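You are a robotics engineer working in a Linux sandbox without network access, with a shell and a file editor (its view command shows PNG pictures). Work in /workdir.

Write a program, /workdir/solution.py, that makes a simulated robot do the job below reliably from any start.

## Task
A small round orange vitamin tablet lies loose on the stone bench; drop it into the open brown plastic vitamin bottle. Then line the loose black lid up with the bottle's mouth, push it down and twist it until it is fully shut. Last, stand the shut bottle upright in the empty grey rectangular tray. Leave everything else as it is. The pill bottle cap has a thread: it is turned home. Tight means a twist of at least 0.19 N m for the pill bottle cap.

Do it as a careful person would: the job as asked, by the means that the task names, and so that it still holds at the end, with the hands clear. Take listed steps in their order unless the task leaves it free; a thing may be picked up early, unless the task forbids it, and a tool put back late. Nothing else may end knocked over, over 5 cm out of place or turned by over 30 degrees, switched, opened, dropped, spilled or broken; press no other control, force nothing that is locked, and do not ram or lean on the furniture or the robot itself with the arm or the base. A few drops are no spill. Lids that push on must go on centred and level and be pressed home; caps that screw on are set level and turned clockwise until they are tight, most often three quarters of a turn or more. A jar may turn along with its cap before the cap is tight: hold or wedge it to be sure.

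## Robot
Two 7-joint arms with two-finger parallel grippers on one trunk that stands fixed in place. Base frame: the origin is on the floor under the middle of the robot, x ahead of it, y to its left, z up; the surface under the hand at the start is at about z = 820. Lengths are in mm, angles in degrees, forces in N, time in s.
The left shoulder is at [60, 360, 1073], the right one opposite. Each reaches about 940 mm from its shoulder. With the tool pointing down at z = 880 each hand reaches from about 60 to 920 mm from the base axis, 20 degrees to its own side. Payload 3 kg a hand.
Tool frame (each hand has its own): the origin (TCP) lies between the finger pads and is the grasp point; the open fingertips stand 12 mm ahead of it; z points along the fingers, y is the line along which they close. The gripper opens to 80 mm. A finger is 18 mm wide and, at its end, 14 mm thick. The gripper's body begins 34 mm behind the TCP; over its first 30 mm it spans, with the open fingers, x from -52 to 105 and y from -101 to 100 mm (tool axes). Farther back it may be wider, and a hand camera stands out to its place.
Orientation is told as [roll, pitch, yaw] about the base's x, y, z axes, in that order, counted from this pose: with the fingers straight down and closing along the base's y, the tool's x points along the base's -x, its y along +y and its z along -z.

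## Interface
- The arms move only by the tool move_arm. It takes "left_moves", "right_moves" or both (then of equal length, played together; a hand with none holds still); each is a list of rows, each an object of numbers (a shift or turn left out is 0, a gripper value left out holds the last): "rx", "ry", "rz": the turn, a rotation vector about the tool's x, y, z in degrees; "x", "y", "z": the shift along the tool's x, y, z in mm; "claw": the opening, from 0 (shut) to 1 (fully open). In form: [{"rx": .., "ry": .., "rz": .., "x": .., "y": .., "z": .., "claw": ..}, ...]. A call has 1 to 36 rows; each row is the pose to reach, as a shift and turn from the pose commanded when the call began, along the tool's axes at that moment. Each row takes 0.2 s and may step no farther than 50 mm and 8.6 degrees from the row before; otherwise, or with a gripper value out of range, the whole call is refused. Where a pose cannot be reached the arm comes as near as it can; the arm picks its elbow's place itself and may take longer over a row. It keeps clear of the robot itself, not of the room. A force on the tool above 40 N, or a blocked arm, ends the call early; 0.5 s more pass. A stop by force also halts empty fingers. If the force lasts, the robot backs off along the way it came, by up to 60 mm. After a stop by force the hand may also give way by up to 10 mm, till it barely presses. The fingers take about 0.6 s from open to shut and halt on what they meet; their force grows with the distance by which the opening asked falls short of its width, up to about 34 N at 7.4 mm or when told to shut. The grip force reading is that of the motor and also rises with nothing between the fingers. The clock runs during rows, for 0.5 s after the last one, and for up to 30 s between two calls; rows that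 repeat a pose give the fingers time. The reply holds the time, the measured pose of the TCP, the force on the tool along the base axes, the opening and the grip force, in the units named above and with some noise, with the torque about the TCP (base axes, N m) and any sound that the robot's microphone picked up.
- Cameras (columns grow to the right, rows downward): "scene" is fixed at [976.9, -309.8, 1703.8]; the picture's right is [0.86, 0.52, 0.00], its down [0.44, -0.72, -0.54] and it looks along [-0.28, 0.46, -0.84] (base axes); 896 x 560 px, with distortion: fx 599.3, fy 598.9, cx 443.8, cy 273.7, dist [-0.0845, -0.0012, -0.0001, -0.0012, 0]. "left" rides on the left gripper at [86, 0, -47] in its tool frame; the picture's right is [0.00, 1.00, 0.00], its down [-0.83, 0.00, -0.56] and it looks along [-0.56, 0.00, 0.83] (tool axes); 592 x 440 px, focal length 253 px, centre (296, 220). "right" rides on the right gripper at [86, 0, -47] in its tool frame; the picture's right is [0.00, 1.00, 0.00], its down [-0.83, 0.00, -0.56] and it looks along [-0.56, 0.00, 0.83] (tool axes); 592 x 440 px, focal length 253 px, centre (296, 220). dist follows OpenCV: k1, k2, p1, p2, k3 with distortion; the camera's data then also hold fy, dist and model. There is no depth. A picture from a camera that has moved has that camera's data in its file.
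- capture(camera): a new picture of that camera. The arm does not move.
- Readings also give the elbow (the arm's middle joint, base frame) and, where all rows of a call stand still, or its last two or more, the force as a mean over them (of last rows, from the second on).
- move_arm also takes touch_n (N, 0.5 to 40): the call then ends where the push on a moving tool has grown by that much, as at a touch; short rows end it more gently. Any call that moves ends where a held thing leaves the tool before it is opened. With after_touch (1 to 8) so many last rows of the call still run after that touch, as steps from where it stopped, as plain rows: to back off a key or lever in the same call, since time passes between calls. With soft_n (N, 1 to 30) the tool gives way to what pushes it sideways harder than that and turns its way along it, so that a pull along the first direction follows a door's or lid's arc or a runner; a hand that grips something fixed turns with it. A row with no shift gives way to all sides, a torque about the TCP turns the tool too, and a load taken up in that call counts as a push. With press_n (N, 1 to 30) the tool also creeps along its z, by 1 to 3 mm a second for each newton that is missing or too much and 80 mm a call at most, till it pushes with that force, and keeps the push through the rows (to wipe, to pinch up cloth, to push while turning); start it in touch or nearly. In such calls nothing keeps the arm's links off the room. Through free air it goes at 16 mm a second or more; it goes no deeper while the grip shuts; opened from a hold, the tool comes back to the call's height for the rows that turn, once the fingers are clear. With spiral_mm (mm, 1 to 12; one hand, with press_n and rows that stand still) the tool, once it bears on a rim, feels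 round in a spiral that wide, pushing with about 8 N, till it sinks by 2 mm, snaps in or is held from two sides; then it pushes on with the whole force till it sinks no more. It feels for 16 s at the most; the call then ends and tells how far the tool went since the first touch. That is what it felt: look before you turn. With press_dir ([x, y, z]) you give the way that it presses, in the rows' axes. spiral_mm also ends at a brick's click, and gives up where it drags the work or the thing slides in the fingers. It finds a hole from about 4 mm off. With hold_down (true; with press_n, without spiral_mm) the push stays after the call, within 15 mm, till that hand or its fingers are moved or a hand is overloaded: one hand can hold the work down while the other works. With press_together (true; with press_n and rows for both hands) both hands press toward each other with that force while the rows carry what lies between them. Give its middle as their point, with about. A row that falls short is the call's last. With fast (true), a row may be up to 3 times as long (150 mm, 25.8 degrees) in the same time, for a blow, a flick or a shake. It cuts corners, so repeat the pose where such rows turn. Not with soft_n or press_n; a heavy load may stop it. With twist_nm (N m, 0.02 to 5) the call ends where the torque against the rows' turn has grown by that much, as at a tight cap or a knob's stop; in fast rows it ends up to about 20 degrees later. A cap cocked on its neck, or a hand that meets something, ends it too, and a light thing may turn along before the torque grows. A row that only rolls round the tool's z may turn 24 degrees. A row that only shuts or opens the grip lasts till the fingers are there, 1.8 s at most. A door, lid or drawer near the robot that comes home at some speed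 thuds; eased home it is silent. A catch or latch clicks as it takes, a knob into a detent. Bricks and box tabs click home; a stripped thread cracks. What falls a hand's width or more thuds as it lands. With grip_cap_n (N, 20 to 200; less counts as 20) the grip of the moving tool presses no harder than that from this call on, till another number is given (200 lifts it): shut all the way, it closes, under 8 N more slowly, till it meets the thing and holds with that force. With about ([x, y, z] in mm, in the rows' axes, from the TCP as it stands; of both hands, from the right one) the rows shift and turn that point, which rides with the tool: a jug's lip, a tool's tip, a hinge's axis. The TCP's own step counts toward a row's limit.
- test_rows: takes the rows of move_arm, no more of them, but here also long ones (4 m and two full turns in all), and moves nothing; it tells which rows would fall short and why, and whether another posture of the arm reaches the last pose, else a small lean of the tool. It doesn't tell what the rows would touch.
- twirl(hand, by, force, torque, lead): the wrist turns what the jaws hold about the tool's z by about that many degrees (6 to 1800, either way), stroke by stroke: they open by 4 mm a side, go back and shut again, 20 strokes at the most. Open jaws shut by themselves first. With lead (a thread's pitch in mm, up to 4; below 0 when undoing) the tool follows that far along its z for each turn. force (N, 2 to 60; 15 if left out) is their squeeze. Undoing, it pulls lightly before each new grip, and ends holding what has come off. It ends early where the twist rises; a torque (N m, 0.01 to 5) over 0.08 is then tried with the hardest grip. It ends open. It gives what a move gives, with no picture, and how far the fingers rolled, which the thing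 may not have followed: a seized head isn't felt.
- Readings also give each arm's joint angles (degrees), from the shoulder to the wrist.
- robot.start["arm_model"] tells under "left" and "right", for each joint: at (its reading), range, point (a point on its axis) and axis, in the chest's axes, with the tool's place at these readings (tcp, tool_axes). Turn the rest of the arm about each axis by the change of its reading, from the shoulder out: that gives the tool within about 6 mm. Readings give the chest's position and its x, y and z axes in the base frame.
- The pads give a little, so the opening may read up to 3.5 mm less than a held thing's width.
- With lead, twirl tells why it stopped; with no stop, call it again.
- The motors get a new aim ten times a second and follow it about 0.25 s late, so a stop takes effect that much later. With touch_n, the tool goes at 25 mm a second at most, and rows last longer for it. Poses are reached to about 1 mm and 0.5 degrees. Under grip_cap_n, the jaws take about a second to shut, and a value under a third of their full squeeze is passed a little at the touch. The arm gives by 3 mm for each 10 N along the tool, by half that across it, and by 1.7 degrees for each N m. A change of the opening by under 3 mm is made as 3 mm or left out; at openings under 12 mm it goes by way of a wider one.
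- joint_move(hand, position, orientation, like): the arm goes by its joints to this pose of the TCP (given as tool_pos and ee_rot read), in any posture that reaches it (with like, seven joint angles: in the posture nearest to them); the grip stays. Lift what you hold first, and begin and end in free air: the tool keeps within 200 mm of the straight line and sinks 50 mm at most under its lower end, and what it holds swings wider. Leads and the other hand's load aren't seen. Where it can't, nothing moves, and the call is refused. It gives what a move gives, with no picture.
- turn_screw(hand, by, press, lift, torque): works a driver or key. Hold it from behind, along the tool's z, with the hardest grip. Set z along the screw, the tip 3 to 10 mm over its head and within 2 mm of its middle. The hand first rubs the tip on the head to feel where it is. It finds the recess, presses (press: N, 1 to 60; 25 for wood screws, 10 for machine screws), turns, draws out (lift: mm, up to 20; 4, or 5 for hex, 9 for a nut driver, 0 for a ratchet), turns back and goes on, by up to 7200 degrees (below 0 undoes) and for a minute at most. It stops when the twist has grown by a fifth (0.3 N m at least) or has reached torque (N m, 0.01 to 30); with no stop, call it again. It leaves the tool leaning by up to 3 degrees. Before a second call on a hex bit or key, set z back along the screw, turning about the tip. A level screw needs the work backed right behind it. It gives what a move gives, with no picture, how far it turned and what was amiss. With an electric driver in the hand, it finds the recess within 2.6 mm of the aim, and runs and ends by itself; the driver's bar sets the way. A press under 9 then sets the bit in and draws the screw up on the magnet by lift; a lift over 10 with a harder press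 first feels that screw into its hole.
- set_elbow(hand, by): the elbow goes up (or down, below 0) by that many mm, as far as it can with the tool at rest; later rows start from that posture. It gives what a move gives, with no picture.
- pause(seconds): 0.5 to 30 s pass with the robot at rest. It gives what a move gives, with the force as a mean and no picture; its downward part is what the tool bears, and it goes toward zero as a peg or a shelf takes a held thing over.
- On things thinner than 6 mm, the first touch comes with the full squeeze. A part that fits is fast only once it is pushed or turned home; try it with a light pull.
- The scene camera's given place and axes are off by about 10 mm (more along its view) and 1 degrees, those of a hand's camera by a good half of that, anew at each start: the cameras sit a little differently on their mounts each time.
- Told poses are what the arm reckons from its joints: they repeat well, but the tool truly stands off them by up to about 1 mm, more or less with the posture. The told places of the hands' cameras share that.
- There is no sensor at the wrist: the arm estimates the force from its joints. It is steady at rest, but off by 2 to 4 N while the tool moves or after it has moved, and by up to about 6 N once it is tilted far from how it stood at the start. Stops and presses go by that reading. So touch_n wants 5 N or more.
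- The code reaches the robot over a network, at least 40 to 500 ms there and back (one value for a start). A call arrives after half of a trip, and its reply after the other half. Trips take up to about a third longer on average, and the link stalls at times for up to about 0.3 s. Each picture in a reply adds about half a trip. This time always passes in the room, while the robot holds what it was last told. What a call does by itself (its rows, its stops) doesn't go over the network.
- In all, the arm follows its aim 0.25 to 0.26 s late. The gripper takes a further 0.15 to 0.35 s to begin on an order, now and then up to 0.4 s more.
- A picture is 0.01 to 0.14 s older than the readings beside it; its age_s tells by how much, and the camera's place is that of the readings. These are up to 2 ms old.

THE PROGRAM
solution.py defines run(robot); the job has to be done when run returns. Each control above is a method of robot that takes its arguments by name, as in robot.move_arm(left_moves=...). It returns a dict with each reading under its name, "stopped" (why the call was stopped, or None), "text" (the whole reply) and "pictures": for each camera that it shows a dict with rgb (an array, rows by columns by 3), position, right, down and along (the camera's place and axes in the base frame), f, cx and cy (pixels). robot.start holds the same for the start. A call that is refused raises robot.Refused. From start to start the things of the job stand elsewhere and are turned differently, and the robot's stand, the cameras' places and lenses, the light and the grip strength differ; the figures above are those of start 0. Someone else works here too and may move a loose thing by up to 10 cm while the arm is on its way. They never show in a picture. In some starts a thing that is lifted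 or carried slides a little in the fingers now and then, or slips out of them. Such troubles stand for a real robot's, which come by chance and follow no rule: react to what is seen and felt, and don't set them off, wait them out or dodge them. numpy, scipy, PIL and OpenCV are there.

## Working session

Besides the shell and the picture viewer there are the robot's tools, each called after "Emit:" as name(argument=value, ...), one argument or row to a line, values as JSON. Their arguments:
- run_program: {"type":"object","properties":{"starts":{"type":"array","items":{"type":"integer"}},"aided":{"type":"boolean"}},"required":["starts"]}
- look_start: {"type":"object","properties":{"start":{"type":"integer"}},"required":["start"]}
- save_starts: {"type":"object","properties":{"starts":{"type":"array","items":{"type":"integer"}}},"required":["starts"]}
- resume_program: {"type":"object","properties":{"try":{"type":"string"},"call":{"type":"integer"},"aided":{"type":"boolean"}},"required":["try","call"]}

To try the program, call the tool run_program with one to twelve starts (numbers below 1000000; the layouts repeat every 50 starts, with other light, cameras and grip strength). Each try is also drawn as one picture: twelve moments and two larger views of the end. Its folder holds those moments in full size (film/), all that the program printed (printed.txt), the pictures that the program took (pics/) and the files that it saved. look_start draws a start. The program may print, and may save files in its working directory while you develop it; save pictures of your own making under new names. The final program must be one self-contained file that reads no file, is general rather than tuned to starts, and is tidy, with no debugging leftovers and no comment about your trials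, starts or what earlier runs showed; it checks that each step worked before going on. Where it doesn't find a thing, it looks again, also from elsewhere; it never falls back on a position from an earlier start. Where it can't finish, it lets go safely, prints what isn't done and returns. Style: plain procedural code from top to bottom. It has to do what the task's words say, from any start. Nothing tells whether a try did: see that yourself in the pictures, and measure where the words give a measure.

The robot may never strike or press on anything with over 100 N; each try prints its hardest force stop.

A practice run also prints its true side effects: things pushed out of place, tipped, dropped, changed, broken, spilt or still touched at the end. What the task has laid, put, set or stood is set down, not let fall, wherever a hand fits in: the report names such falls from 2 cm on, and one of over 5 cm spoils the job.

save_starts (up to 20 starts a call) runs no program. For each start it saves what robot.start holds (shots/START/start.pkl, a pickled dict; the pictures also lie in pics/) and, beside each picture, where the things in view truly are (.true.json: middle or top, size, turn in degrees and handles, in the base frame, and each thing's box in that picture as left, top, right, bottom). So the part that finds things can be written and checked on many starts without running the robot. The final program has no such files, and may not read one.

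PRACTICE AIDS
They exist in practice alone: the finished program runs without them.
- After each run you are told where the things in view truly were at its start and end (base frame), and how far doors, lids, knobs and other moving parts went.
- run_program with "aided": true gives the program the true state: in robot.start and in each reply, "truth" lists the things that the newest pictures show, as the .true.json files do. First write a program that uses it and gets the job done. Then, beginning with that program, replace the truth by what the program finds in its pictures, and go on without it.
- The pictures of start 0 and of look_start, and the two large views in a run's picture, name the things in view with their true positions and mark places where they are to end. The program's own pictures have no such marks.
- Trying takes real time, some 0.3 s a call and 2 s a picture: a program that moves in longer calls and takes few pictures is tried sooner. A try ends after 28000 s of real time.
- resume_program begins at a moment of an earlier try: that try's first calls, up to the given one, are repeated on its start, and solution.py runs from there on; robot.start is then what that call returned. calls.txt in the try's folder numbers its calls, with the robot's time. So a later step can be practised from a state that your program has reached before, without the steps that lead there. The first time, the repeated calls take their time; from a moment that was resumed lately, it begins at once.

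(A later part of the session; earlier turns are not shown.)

```bash
cd /workdir && ls && wc -l src/*.py && cat src/head.py && cat src/vision.py
```

```text
build.sh
crop.py
e1.py
e2.py
e3.py
e4.py
e5.py
e6.py
ed.py
kin.py
lib0.py
lib1.py
mkres.py
mont.py
mounts.pkl
ov.py
ov2.py
pics
runs
sh2.sh
shots
show.sh
solution.py
src
src_bak1
start0
t1.py
t10.py
t2.py
t3.py
t4.py
t5.py
t6.py
t7.py
t8.py
t9.py
tab.py
turned.py
v
vis.py
   58 src/cal.py
   31 src/debug.py
   34 src/fit.py
   91 src/head.py
  561 src/job.py
  187 src/motion.py
  367 src/vision.py
 1329 total
"""Drop the tablet into the bottle, screw the cap on tight and stand the bottle in the tray.

Lengths are in mm and angles in degrees, in the robot's base frame.
"""
import itertools

import cv2
import numpy as np
from scipy.ndimage import gaussian_filter1d, map_coordinates
from scipy.optimize import least_squares
from scipy.spatial.transform import Rotation

BENCH = 820.0
UP = np.array([0.0, 0.0, 1.0])
DOWN = np.diag([-1.0, 1.0, -1.0])
SHOULDER = {"left": np.array([60.0, 360.0, 1073.0]), "right": np.array([60.0, -360.0, 1073.0])}
SIDE = {"left": 1, "right": -1}

# The part of the bench that is mapped from above.
MAP_CORNER = np.array([460.0, -700.0])
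MAP_SIZE = np.array([560, 1460])

# Round things are stacks of convex parts, each a list of (height, radius).
BOTTLE_BODY = [(0, 20), (4, 21.9), (54.5, 21.9), (64, 18), (66, 18)]
SHAPES = {
    "tablet": [[(0, 8.3), (1, 9.05), (4.7, 9.05), (5.7, 8.3)]],
    "cap": [[(0, 18.6), (14.7, 18.6), (15.7, 18)]],
    "bottle": [BOTTLE_BODY, [(66, 15.65), (80, 15.65)]],
}
CAPPED_BOTTLE = [BOTTLE_BODY, [(66, 18), (68, 18.6), (82.7, 18.6), (83.7, 18)]]
MOUTH = BENCH + 80
TRAY_HALF = np.array([108.5, 63.5])
TRAY_RIM = BENCH + 35
TRAY_FLOOR = BENCH + 4

# Camera poses of the left hand, mirrored for the right: x, y, z, yaw, pitch.
SURVEY = [(600, 430, 1100, 20, -10), (700, 330, 1030, 80, 0), (690, 260, 1160, 0, 0), (700, 230, 1030, -80, 0),
          (640, 100, 1100, -20, -15)]
SECOND_SURVEY = [(680, 520, 1080, 30, 0), (760, 330, 1060, 0, -10), (580, 260, 1060, 0, -15), (700, 60, 1060, -40, 0)]
THIRD_SURVEY = [(640, 560, 1040, 60, 0), (780, 440, 1020, -20, 0), (620, 300, 1020, -60, 0), (740, 170, 1020, 20, 0),
                (600, 40, 1020, -70, 0)]

CRUISE = BENCH + 180    # an empty hand passes over everything at this height
EASY_POSTURE = [0, -24, 0, 136, 0, 68, 0]
JAWS = {"tablet": 38, "cap": 54, "bottle": 64}
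GENTLE = 20             # N, the grip for carrying
HEADINGS = (-90, -75, -105)
STROKE = 36             # how far the cap is turned in one hold while it is tightened
TIGHT = 0.55            # N m as read; the wrists' own friction adds up to 0.25 to the cap's twist
FIRM = 0.33             # N m through whole strokes: a weak grip slips round the shut cap
TIPPING = 85            # how far the hand swings to right a fallen thing; the rest it settles itself
TIPPING_PITCHES = {"cap": (34,), "bottle": (4, 14, 24)}

robot = None
readings = {}   # the robot's newest readings
wound = {}      # each hand's yaw, counted through whole turns
mount = {}      # each hand camera's mount error: shift and turn in its own axes
room = {}       # the bench's front edge and the free space over it
known = {}      # where the loose things of the job were last seen
held = {}       # for each hand that holds something: what, and where it was taken from
done = set()    # the steps that are finished


class Setback(Exception):
    """A step did not work; the hands let go and the bench is looked over again."""


def unit(angle):
    return np.array([np.cos(np.radians(angle)), np.sin(np.radians(angle))])


def bearing(vector):
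    return np.degrees(np.arctan2(vector[1], vector[0]))


def distance(a, b):
    return np.hypot(a[0] - b[0], a[1] - b[1])


def at_height(point, z):
    return np.array([point[0], point[1], z], float)


def ramp(value, low, high):
    return np.clip((value - low) / (high - low), 0, 1)


def peak(before, at, after):
    """Where a parabola through three samples peaks, counted from the middle one."""
    return 0.5 * (before - after) / np.minimum(before - 2 * at + after, -1e-9)


# ---------------------------------------------------------------- cameras

def make_view(picture, hand, pose, gap):
    """A hand camera's picture, scaled so that the bench is about white, with its geometry."""
    rgb = picture["rgb"].astype(np.float32) + 4
    rgb /= np.median(rgb[:280].reshape(-1, 3), axis=0)
    lens = np.array([[picture["f"], 0, picture["cx"]],
                     [0, picture.get("fy", picture["f"]), picture["cy"]], [0, 0, 1]])
    if "dist" in picture:
        rgb = np.maximum(cv2.undistort(rgb, lens, np.array(picture["dist"], float)), 0.01)
    axes = np.array([picture["right"], picture["down"], picture["along"]]).T
    view = {"hand": hand, "rgb": rgb, "lens": lens, "pose": pose, "gap": gap,
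            "place": np.array(picture["position"], float), "axes": Rotation.from_matrix(axes).as_matrix()}
    mask_fingers(view)
    return view


def mask_fingers(view, margin=2):
    """Marks the pixels that show the room and not the hand's own fingers."""
    view["open"] = np.zeros(view["rgb"].shape[:2], np.uint8)
    view["open"][3:-3, 3:-3] = 1
    point, axes = view["pose"]
    inner = view["gap"] / 2 - margin - 1
    for side in (-1, 1):
        corners = [(x * (9 + margin), side * y, z) for x in (-1, 1)
                   for y, z in ((inner, 12 + margin), (inner + 17 + 2 * margin, 12 + margin),
                                (inner - 6, -30), (inner + 50, -30))]
        mask_out(view, point + np.array(corners) @ axes.T)


def mask_out(view, points):
    cv2.fillConvexPoly(view["open"], cv2.convexHull(project(view, points).round().astype(np.int32)), 0)


def camera(view, error=None):
    """The camera's true place and axes, given the error of its mount."""
    error = mount[view["hand"]] if error is None else error
    return (view["place"] + view["axes"] @ error[:3],
            view["axes"] @ Rotation.from_rotvec(error[3:], degrees=True).as_matrix())


def project(view, points):
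    place, axes = camera(view)
    rays = (points - place) @ axes @ view["lens"].T
    return rays[..., :2] / np.maximum(rays[..., 2:], 5)


def onto_bench(view, pixels, error):
    place, axes = camera(view, error)
    rays = np.c_[pixels, np.ones(len(pixels))] @ np.linalg.inv(view["lens"]).T @ axes.T
    return place[:2] + rays[:, :2] * (BENCH - place[2]) / rays[:, 2:]


def top_view(view, image, z, cell=1):
    """The image laid onto the level plane at z, and where that is seen steeply enough."""
    place, axes = camera(view)
    x, y = MAP_CORNER - place[:2]
    warp = view["lens"] @ axes.T @ np.array([[0, cell, x], [cell, 0, y], [0, 0, z - place[2]]])
    rows, columns = MAP_SIZE // cell
    i, j = np.ogrid[:rows, :columns]
    steep = (x + i * cell) ** 2 + (y + j * cell) ** 2 < (2.2 * (place[2] - z)) ** 2
    ahead = warp[2, 0] * j + warp[2, 1] * i + warp[2, 2] > 5
    laid, seen = (cv2.warpPerspective(layer, warp, (columns, rows), borderMode=cv2.BORDER_REPLICATE,
                                      flags=cv2.INTER_LINEAR | cv2.WARP_INVERSE_MAP)
                  for layer in (image, view["open"]))
    return laid, (seen > 0) & steep & ahead


def speckles(view):
    """The bench's grain from above, free of light and shade."""
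    laid, seen = top_view(view, np.log(view["rgb"].mean(2)), BENCH)
    return np.clip(cv2.GaussianBlur(laid, (0, 0), 1.2) - cv2.GaussianBlur(laid, (0, 0), 4), -0.08, 0.08), seen


def match_speckles(views, reach):
    """For each pair of views, the pixels that show the same patches of the bench."""
    grains = [speckles(view) for view in views]
    half, wide = 20, 20 + reach
    matches = []
    for a, b in itertools.combinations(range(len(views)), 2):
        shared = cv2.erode((grains[a][1] & grains[b][1]).astype(np.uint8), np.ones((2 * half, 2 * half)))
        pairs = []
        for i, j in itertools.product(*(range(wide, size - wide - 1, 30) for size in MAP_SIZE)):
            if not shared[i, j]:
                continue
            score = cv2.matchTemplate(grains[b][0][i - wide:i + wide + 1, j - wide:j + wide + 1],
                                      grains[a][0][i - half:i + half + 1, j - half:j + half + 1],
                                      cv2.TM_CCOEFF_NORMED)
            k, m = np.unravel_index(score.argmax(), score.shape)
            if score[k, m] > 0.7 and min(k, m) > 0 and max(k, m) < 2 * reach:
                pairs.append([[i, j, BENCH], [i + k - reach + peak(*score[k - 1:k + 2, m]),
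                                              j + m - reach + peak(*score[k, m - 1:m + 2]), BENCH]])
        if len(pairs) > 3:
            points = np.array(pairs) + at_height(MAP_CORNER, 0)
            matches.append((views[a], project(views[a], points[:, 0]), views[b], project(views[b], points[:, 1])))
    return matches


def calibrate(hand, views):
    """Finds the camera's mount error that makes the bench's grain agree in all views."""
    def mismatch(error):
        gaps = [(onto_bench(a, in_a, error) - onto_bench(b, in_b, error)).ravel() for a, in_a, b, in_b in matches]
        return np.concatenate(gaps + [error * [0.1, 0.1, 0.1, 1, 1, 1]])

    for reach, margin in ((36, 9), (5, 3)):
        for view in views:
            mask_fingers(view, margin)
        matches = match_speckles(views, reach)
        rough = least_squares(mismatch, mount[hand], loss="soft_l1").x
        mount[hand] = least_squares(mismatch, rough, loss="cauchy", f_scale=0.5).x
    left_over = np.abs(mismatch(mount[hand]))
    return len(left_over) > 150 and np.median(left_over) < 0.8


def height_map(views):
    """How high things may stand on each 4 mm cell: space is free along rays that end on bare bench."""
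    grains, plain = [], []
    for view in views:
        grain, seen = speckles(view)
        shade = cv2.GaussianBlur(np.log(top_view(view, view["rgb"][..., 2], BENCH)[0]), (0, 0), 3)
        grains.append(grain)
        plain.append(seen & (shade > -1) & (cv2.morphologyEx(shade, cv2.MORPH_GRADIENT, np.ones((13, 13))) < 0.5))
    power = [cv2.blur(grain * grain, (25, 25)) + 1e-6 for grain in grains]
    bare = [np.zeros(MAP_SIZE, bool) for _ in views]
    for a, b in itertools.combinations(range(len(views)), 2):
        if np.linalg.norm(views[a]["place"] - views[b]["place"]) > 80:
            alike = cv2.blur(grains[a] * grains[b], (25, 25)) > 0.62 * np.sqrt(power[a] * power[b])
            bare[a] |= alike & plain[a] & plain[b]
            bare[b] |= alike & plain[a] & plain[b]
    bare = [(cv2.blur(cells.astype(np.float32), (29, 29))[::4, ::4] > 0.8).astype(np.uint8) for cells in bare]
    filled = np.ones(bare[0].shape, bool)
    heights = np.zeros(bare[0].shape)
    for height in range(0, 130, 10):
        for view, cells in zip(views, bare):
            place = camera(view)[0]
            scale = (place[2] - BENCH) / (place[2] - BENCH - height)
            i, j = (place[:2] - MAP_CORNER) / 4 * (1 - scale)
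            filled &= cv2.warpAffine(cells, np.array([[scale, 0, j], [0, scale, i]]), cells.shape[::-1],
                                     flags=cv2.INTER_NEAREST | cv2.WARP_INVERSE_MAP) == 0
        heights[filled] = height + 10
    share = (heights == 0).mean(1)
    front = np.argmax(share > 0.5 * share.max())
    heights[:front + 4] = 0
    return heights, MAP_CORNER[0] + 4 * front


# ---------------------------------------------------------------- finding things

def solid(shape, foot, axis=UP):
    """Points on the rings of each part of a round thing."""
    across = np.cross(axis, [0.6, 0.64, 0.48])
    across /= np.linalg.norm(across)
    ring = unit(np.arange(0, 360, 5)).T @ np.array([across, np.cross(axis, across)])
    return [np.vstack([foot + height * axis + radius * ring for height, radius in part]) for part in shape]


def outline(view, parts):
    """Visible pixels of a solid's outline, their outward normals and the part that each is on."""
    hulls = [cv2.convexHull(project(view, part).astype(np.float32))[:, 0] for part in parts]
    rows = []
    for number, hull in enumerate(hulls):
        sides = np.roll(hull, -1, 0) - hull
        lengths = np.linalg.norm(sides, axis=1) + 1e-6
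        run = np.cumsum(lengths)
        marks = np.arange(0, run[-1], max(2, run[-1] / 120))
        i = np.minimum(np.searchsorted(run, marks), len(run) - 1)
        tangents = sides[i] / lengths[i, None]
        pixels = hull[i] + tangents * (marks - run[i] + lengths[i])[:, None]
        rows += [(x, y, ty, -tx, number) for (x, y), (tx, ty) in zip(pixels.tolist(), tangents.tolist())
                 if all(cv2.pointPolygonTest(other, (x, y), True) < -1 for other in hulls if other is not hull)]
    rows = np.array(rows).reshape(-1, 5)
    return rows[map_coordinates(view["open"], [rows[:, 1], rows[:, 0]], order=0) > 0], len(rows)


def find_edges(view, parts, reach):
    """Near the outline, where the picture steps from dark to bright in blue: normal, offset, part."""
    rows, count = outline(view, parts)
    steps = np.arange(-reach - 2, reach + 2.1, 0.5)
    probes = rows[:, None, :2] + rows[:, None, 2:4] * steps[:, None]
    level = map_coordinates(view["rgb"][..., 2], [probes[..., 1], probes[..., 0]], order=1, mode="nearest")
    slope = gaussian_filter1d(level, 1.6, axis=1, order=1)
    i, k = np.arange(len(rows)), 4 + (slope * (1 - 0.4 * (steps / reach) ** 2))[:, 4:-4].argmax(1)
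    shift = steps[k] + 0.5 * np.clip(peak(slope[i, k - 1], slope[i, k], slope[i, k + 1]), -1, 1)
    edges = np.c_[rows[:, 2:4], (rows[:, :2] * rows[:, 2:4]).sum(1) + shift, rows[:, 4]]
    return edges[level[i, k - 4] < 0.78 * level[i, k + 4]], len(rows), count


def fit_solid(views, build, guess, reaches):
    """Fits the numbers that build() makes a solid from; also tells the share of its outline that is borne out."""
    def misfit(numbers):
        parts = build(numbers)
        gaps = [edges[edges[:, 3] == k, 2] - (project(view, part) @ edges[edges[:, 3] == k, :2].T).max(0)
                for view, (edges, _, _) in zip(views, found) for k, part in enumerate(parts)]
        return np.concatenate(gaps + [0.02 * (numbers - guess)])

    guess = numbers = np.array(guess, float)
    for reach in (*reaches, 0):
        parts = build(numbers)
        spans = [max(2.5, reach * view["lens"][0, 0] / np.linalg.norm(parts[0].mean(0) - view["place"]))
                 for view in views]
        found = [find_edges(view, parts, span) for view, span in zip(views, spans)]
        numbers = numbers + least_squares(lambda step: misfit(numbers + step), 0 * numbers, loss="cauchy",
                                          f_scale=np.mean(spans) / 5, max_nfev=12, xtol=1e-3).x
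    shown = max(sum(visible for _, visible, _ in found), 0.55 * min(count for _, _, count in found), 1)
    return numbers, (np.abs(misfit(numbers)[:-len(guess)]) < 1.1).sum() / shown


def likeness(view, colour):
    """For each pixel, how well it fits one of the colours orange, black, brown and dark."""
    red, green, blue = cv2.split(cv2.GaussianBlur(view["rgb"], (0, 0), 0.8))
    if colour == "orange":
        return ramp((red - blue) / (red + blue), 0.2, 0.36) * ramp(red, 0.28, 0.48) * ramp(green / red, 0.9, 0.8)
    warm = ramp((red - green) / (red + green), 0.06, 0.16)
    return ramp(green, 0.7, 0.45) * {"black": 1 - warm, "brown": warm, "dark": 1}[colour]


def disc(radius):
    cells = cv2.getStructuringElement(cv2.MORPH_ELLIPSE, (2 * radius + 1, 2 * radius + 1)).astype(np.float32)
    return cells / cells.sum()


def patches(views, colour, z, radius, near, within):
    """The likeliest places of a round patch of that colour at height z."""
    total = weight = 0
    for view in views:
        laid, seen = top_view(view, likeness(view, colour), z, 2)
        total, weight = total + laid * seen, weight + seen.astype(np.float32)
    inner, outer = (cv2.filter2D(total, -1, disc(r)) / (cv2.filter2D(weight, -1, disc(r)) + 0.1)
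                    for r in (round(radius / 2), round(radius * 1.1)))
    score = inner - outer
    x, y = MAP_CORNER[:, None, None] + 2 * np.indices(score.shape)
    score[(np.hypot(x - near[0], y - near[1]) > within) | (x < room["front"] - 25)] = 0
    i, j = np.nonzero((score > 0.12) & (score == cv2.dilate(score, np.ones((11, 11)))))
    return [np.array([x[i[k], j[k]], y[i[k], j[k]]]) for k in np.argsort(-score[i, j])[:8]]


def colour_share(views, colour, parts):
    """How much of the solid's picture has that colour."""
    values = []
    for view in views:
        inside = np.zeros_like(view["open"])
        for part in parts:
            cv2.fillConvexPoly(inside, cv2.convexHull(project(view, part).round().astype(np.int32)), 1)
        values.append(likeness(view, colour)[inside & view["open"] > 0])
    return np.concatenate(values + [[0]]).mean()


def showing(views, point):
    """The views that show a point from fairly near."""
    return [view for view in views if distance(view["place"], point) < 2.2 * (view["place"][2] - point[2])
            and map_coordinates(view["open"], project(view, point)[::-1, None], order=0)[0]]


def shape_of(name):
    return CAPPED_BOTTLE if name == "bottle" and "cap on" in done else SHAPES[name]


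def radius_of(name):
    return max(radius for part in shape_of(name) for _, radius in part)


def height_of(name):
    return shape_of(name)[-1][-1][0]


def outside_tray(points, tray):
    """How far points lie outside the tray's rim; below 0 inside it."""
    axes = np.array([unit(tray[2]), unit(tray[2] + 90)])
    return (np.abs((points[..., :2] - tray[:2]) @ axes.T) - TRAY_HALF).max(-1)


def floor_at(place):
    return TRAY_FLOOR if "tray" in known and outside_tray(place[:2], known["tray"]) < 0 else BENCH


def is_lying(place):
    """A place is (x, y) for a thing that stands, (x, y, heading from foot to top) for one on its side."""
    return len(place) == 3


def foot_and_axis(name, place):
    if not is_lying(place):
        return at_height(place, floor_at(place)), UP
    axis = at_height(unit(place[2]), 0)
    return at_height(place, floor_at(place) + radius_of(name)) - axis * height_of(name) / 2, axis


def placed(name, place):
    return solid(shape_of(name), *foot_and_axis(name, place))


def find_round(name, views, near, within, lying):
    """By how much the best fit of the tablet, the cap or the bottle passes muster, and its place or None."""
    colour, least_colour, least_share = {"tablet": ("orange", 0.35, 0.75), "cap": ("black", 0.5, 0.7),
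                                         "bottle": ("brown", 0.07 if "cap on" in done else 0.2, 0.42)}[name]
    z = BENCH + (radius_of(name) if lying else min(height_of(name) - 2, 55))
    reaches = (16, 12, 6, 3) if lying else (12, 6, 3) if name == "bottle" else (6, 3)
    places = [np.array(near[:2], float)] + patches(views, colour, z, radius_of(name), near, within)
    if name == "bottle":
        places += patches(views, "dark", z if lying else MOUTH, 17, near, within)
    margin, best = 0, None
    for place in places:
        some = showing(views, at_height(place, z))
        guesses = [(*place, heading + sum(near[2:])) for heading in range(0, 360, 45)] if lying else [place]
        for guess in guesses if some else []:
            if colour_share(some, colour, placed(name, np.array(guess))) < least_colour / 2:
                continue
            found, share = fit_solid(some, lambda numbers: placed(name, numbers), guess, reaches)
            DEBUG.append((name, found.round(1), round(share, 2), round(colour_share(some, colour, placed(name, found)), 2), len(some)))
            share += 0.1 * (distance(found, near) < 4)
            if share - least_share > margin and colour_share(some, colour, placed(name, found)) > least_colour:
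                margin, best = share - least_share, found
    return margin, best


def find_tray(views, near=(0, 0), within=1e4):
    """The tray's middle and heading, from the thin bright line of its rim; or None."""
    total = weight = 0
    for view in views:
        laid, seen = top_view(view, np.log(view["rgb"].mean(2)), TRAY_RIM)
        laid = cv2.GaussianBlur(laid, (0, 0), 1.6)
        bends = np.array([cv2.Sobel(laid, -1, dx, dy)[::2, ::2] for dx, dy in ((0, 2), (1, 1), (2, 0))])
        seen = cv2.erode(seen.astype(np.uint8), np.ones((7, 7)))[::2, ::2]
        total, weight = total + seen * bends / (np.linalg.norm(bends, axis=0) + 0.03), weight + seen
    bends = np.pad(total / np.maximum(weight, 1), ((0, 0), (66, 66), (66, 66))).astype(np.float32)
    rows, columns = weight.shape
    x, y = MAP_CORNER[:, None, None] + 2 * np.indices(weight.shape)
    allowed = np.hypot(x - near[0], y - near[1]) < within
    best, best_score = None, 0
    for heading in np.arange(0, 180, 1.5):
        sides = []
        for k in range(4):
            normal, along = unit(heading + 90 * k), unit(heading + 90 * k + 90)
            ridge = np.tensordot(-np.float32([normal[0] ** 2, 2 * normal[0] * normal[1], normal[1] ** 2]), bends, 1)
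            marks = normal * TRAY_HALF[k % 2] + np.outer(np.linspace(-0.9, 0.9, 14), along) * TRAY_HALF[1 - k % 2]
            sides.append(sum(ridge[i:i + rows, j:j + columns] for i, j in (marks / 2 + 66).round().astype(int)) / 14)
        score = np.clip(sides, 0, 0.45).mean(0) * allowed
        i = np.unravel_index(score.argmax(), score.shape)
        DEBUG.append(("tray", x[i], y[i], heading, score[i]))
        if score[i] > max(best_score, 0.25):
            best, best_score = np.array([x[i], y[i], heading]), score[i]
    return best


def is_upturned(view, place):
    """Whether the cap lies open side up: its far inner wall is then much darker than its near rim."""
    away = unit(bearing(place - view["place"][:2]) + np.arange(-60, 61, 5)).T
    top = np.full(len(away), floor_at(place) + height_of("cap"))
    wall, rim = (map_coordinates(view["rgb"].mean(2), project(view, np.c_[place + radius * away, top]).T[::-1], order=1)
                 for radius in (13, -17.2))
    return np.median(wall) < 0.55 * np.median(rim)


def find(name, views, near=(0, 0), within=1e4):
    """Looks for a thing in all the views together, then in each alone; in doubt, also as if it had been tipped."""
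    for group in [views] + [[view] for view in reversed(views) if len(views) > 1]:
        if name == "tray":
            place = find_tray(group, near, within)
        else:
            margin, place = find_round(name, group, near, within, is_lying(near))
            if margin < 0.15 and name != "tablet":
                tipped_margin, tipped_place = find_round(name, group, near, within, not is_lying(near))
                place = tipped_place if tipped_margin > margin + 0.05 else place
        if place is not None:
            return place
    return None
```

```bash
cd /workdir && cat src/motion.py
```

```text
# ---------------------------------------------------------------- moving

def rotation(yaw, pitch):
    """The tool's axes: turned by yaw, the fingers leaning by pitch from straight down toward the yaw's direction."""
    return Rotation.from_euler("ZY", [yaw, -pitch], degrees=True).as_matrix() @ DOWN


def tool(hand):
    axes = Rotation.from_euler("xyz", readings[hand + "_ee_rot"], degrees=True).as_matrix() @ DOWN
    return np.array(readings[hand + "_tool_pos"], float), axes


def attitude(hand):
    axes = tool(hand)[1]
    yaw = wound[hand] + (bearing(axes[:, 1]) - 90 - wound[hand] + 180) % 360 - 180
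    return yaw, np.degrees(np.arctan2(axes[:2, 2] @ unit(yaw), -axes[2, 2]))


def gap_of(hand):
    return readings[hand + "_width"]


def play(hand, rows, **options):
    readings.update(robot.move_arm(**{hand + "_moves": rows}, **options))
    return readings["stopped"]


def move(hand, point=None, yaw=None, pitch=None, gap=None, step=40, **options):
    """Goes in a straight line. With touch_n it tells whether it touched; any other stop is a setback."""
    point = tool(hand)[0] if point is None else np.array(point, float)
    goal = np.array([now if wanted is None else wanted for wanted, now in zip((yaw, pitch), attitude(hand))])
    share = 0
    while share < 1:
        (start, axes), angles = tool(hand), np.array(attitude(hand))
        count = int(max(np.linalg.norm(point - start) / step, np.abs(goal - angles).sum() / 8)) + 1
        rows = []
        for share in np.arange(1, min(count, 35) + 1) / count:
            turn = Rotation.from_matrix(axes.T @ rotation(*(angles + share * (goal - angles)))).as_rotvec(degrees=True)
            rows.append(dict(zip(("x", "y", "z", "rx", "ry", "rz"), [*map(float, (point - start) @ axes * share),
                                                                     *map(float, turn)])))
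            if gap is not None:
                rows[-1]["claw"] = gap / 80
        stopped = play(hand, rows + rows[-1:], **options)
        moved = 1 - np.linalg.norm(point - tool(hand)[0]) / max(np.linalg.norm(point - start), 1e-6)
        wound[hand] = angles[0] + (np.clip(moved, 0, share) if stopped else share) * (goal[0] - angles[0])
        if hand in held and (gap_of(hand) < held[hand]["gap"] - 8 or "left the tool" in str(stopped)):
            raise Setback(f"the {held.pop(hand)['name']} slipped out of the fingers")
        if stopped and "touch_n" in options:
            return True
        if stopped:
            raise Setback(f"the {hand} hand was stopped: {stopped}")
    if np.linalg.norm(point - tool(hand)[0]) > 12 or np.abs(goal - attitude(hand)).max() > 10:
        raise Setback(f"the {hand} hand fell short of where it was sent")
    return False


def settle(hand, point, yaw, pitch):
    """Goes to a pose and takes out what error is left."""
    for _ in range(3):
        move(hand, point, yaw, pitch, step=12)
        if distance(tool(hand)[0], point) < 0.35:
            break


def travel(hand, point, yaw, pitch=0, gap=None):
    """Takes an empty hand to a pose by way of free air."""
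    start = tool(hand)[0]
    if distance(start, point) > 30 or abs(yaw - attitude(hand)[0]) > 20:
        if start[2] < CRUISE - 5:
            move(hand, drawn_in(hand, at_height(start, CRUISE), *attitude(hand)))
        move(hand, drawn_in(hand, at_height(point, max(point[2], CRUISE)), yaw, pitch), yaw, pitch, gap)
    if np.linalg.norm(tool(hand)[0] - point) > 3 or abs(yaw - attitude(hand)[0]) > 2:
        move(hand, point, yaw, pitch, gap)


def back_off(hand, by):
    point, axes = tool(hand)
    move(hand, point - by * axes[:, 2], step=20)


def park(hand):
    """Takes an empty hand out of the way, and brings its elbow back if that has wandered round."""
    point = [480.0, 380.0 * SIDE[hand], 1120.0]
    travel(hand, np.array(point), 0, 0, 80)
    if abs(readings[hand + "_joint angles"][0]) > 60:
        readings.update(robot.joint_move(hand=hand, position=point, orientation=[0, 0, 0], like=EASY_POSTURE))


def other(hand):
    return "left" if hand == "right" else "right"


def set_jaws(hand, gap, force=200):
    play(hand, [{"claw": float(gap) / 80}] * 2, grip_cap_n=force)


def grasp(hand, name, width, force=GENTLE):
    set_jaws(hand, 0, force)
    if not width - 4 < gap_of(hand) < width + 2.5:
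        raise Setback(f"the fingers shut to {gap_of(hand):.0f} mm, not on the {name}")


def look(hand):
    return make_view(robot.capture(camera=hand)["pictures"][hand], hand, tool(hand), gap_of(hand))


# ---------------------------------------------------------------- choosing poses

def azimuth(hand, point):
    return bearing(point[:2] - SHOULDER[hand][:2])


def stretch(hand, point, yaw, pitch):
    """How far the wrist's middle is from the shoulder in that pose."""
    along = rotation(yaw, pitch)[:, 2]
    arm = point - 207 * along - SHOULDER[hand]
    return np.hypot(arm @ along, np.linalg.norm(np.cross(arm, along)) - 88)


def reaches(hand, point, yaw, pitch):
    """Whether the wrist is in easy reach and its joints well within their ranges; leaning back, only from outside."""
    return stretch(hand, point, yaw, pitch) < 700 and (
        (55 if pitch < -20 else -200) < SIDE[hand] * (yaw - azimuth(hand, point)) < 110)


def drawn_in(hand, point, yaw, pitch):
    """The point, or if that is too far the nearest one toward the shoulder."""
    return point - at_height(unit(azimuth(hand, point)), 0) * max(stretch(hand, point, yaw, pitch) - 705, 0) * 1.1


def hand_points(gap):
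    """Points on the outside of the fingers, the gripper's body, the camera and the wrist, in the tool's axes."""
    fingers = [(x, side * (gap / 2 + y), z) for x in (-9, 9) for side in (-1, 1)
               for y, z in ((0, 12), (14, 12), (18, -10), (35, -30))]
    body = [(side * x, y, z) for side in (-1, 1) for x, z in ((20, -34), (27, -75)) for y in np.linspace(-101, 101, 13)]
    fittings = [(x, y, z) for y in (-16, 16) for x, z in ((-53, -42), (-53, -78), (-35, -42), (95, -47),
                                                          (109, -65), (72, -61), (50, -80))]
    wrist = [(*50 * unit(angle), z) for angle in range(0, 360, 45) for z in (-110, -160, -210)]
    return np.array(fingers + body + fittings + wrist)


def crowding(points, apart_from, margin):
    """A cost that grows as points come within a margin of things, or within 8 mm above them."""
    heights = points[:, 2] - BENCH
    cells = (points[:, :2] - MAP_CORNER) / 4
    level = np.maximum(heights - 8, 0) // 10
    gaps = map_coordinates(room["free"], [level, cells[:, 0], cells[:, 1]], order=0, mode="nearest")
    cost = 0.2 * (np.maximum(margin - gaps, 0) ** 2).sum()
    for name, place in known.items():
        if name in apart_from:
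            continue
        if name == "tray":
            beside, top = np.abs(outside_tray(points, place)) - 2, TRAY_RIM - BENCH
        elif is_lying(place):
            beside, top = distance(points.T, place) - height_of(name) / 2 - 10, 2 * radius_of(name)
        else:
            beside, top = distance(points.T, place) - radius_of(name), height_of(name)
        cost += (np.maximum(margin - np.maximum(beside, (heights - top) * margin / 8), 0) ** 2).sum()
    return cost


def hand_crowding(point, yaw, pitch, gap, apart_from):
    points = point + hand_points(gap) @ rotation(yaw, pitch).T
    return crowding(points, apart_from, 20) + 1e4 * (points[16:, 2].min() < BENCH + 5)


def choose_grip(name, points, gap, hands=("left", "right"), most_pitch=40):
    """The hand, yaw and pitch that serve best at all these points: in reach, leaning little, clear of things."""
    choices = []
    for hand, swing in itertools.product(hands, range(-100, 101, 10)):
        yaw = np.mean([azimuth(hand, point) for point in points]) + swing
        for pitch in range(0, most_pitch + 1, 4):
            if all(reaches(hand, point, yaw, pitch) for point in points):
                cost = sum(hand_crowding(point, yaw, pitch, gap, [name]) for point in points)
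                cost += 4 * pitch + 0.2 * abs(swing) + 0.3 * distance(points[0], SHOULDER[hand])
                choices.append((cost, hand, yaw, pitch))
                break
    return min(choices)[1:] if choices else None


def carry_height(name, start, end):
    """The lowest lift that takes a thing over what lies between two places, and a cost for that way."""
    way = np.linspace(start[:2], end[:2], int(distance(start, end) / 10) + 2)
    return min((crowding(np.c_[way, np.full(len(way), BENCH + lift)], [name], radius_of(name) + 8) + lift, lift)
               for lift in (9, 15, 25, 48, 95))[::-1]
```

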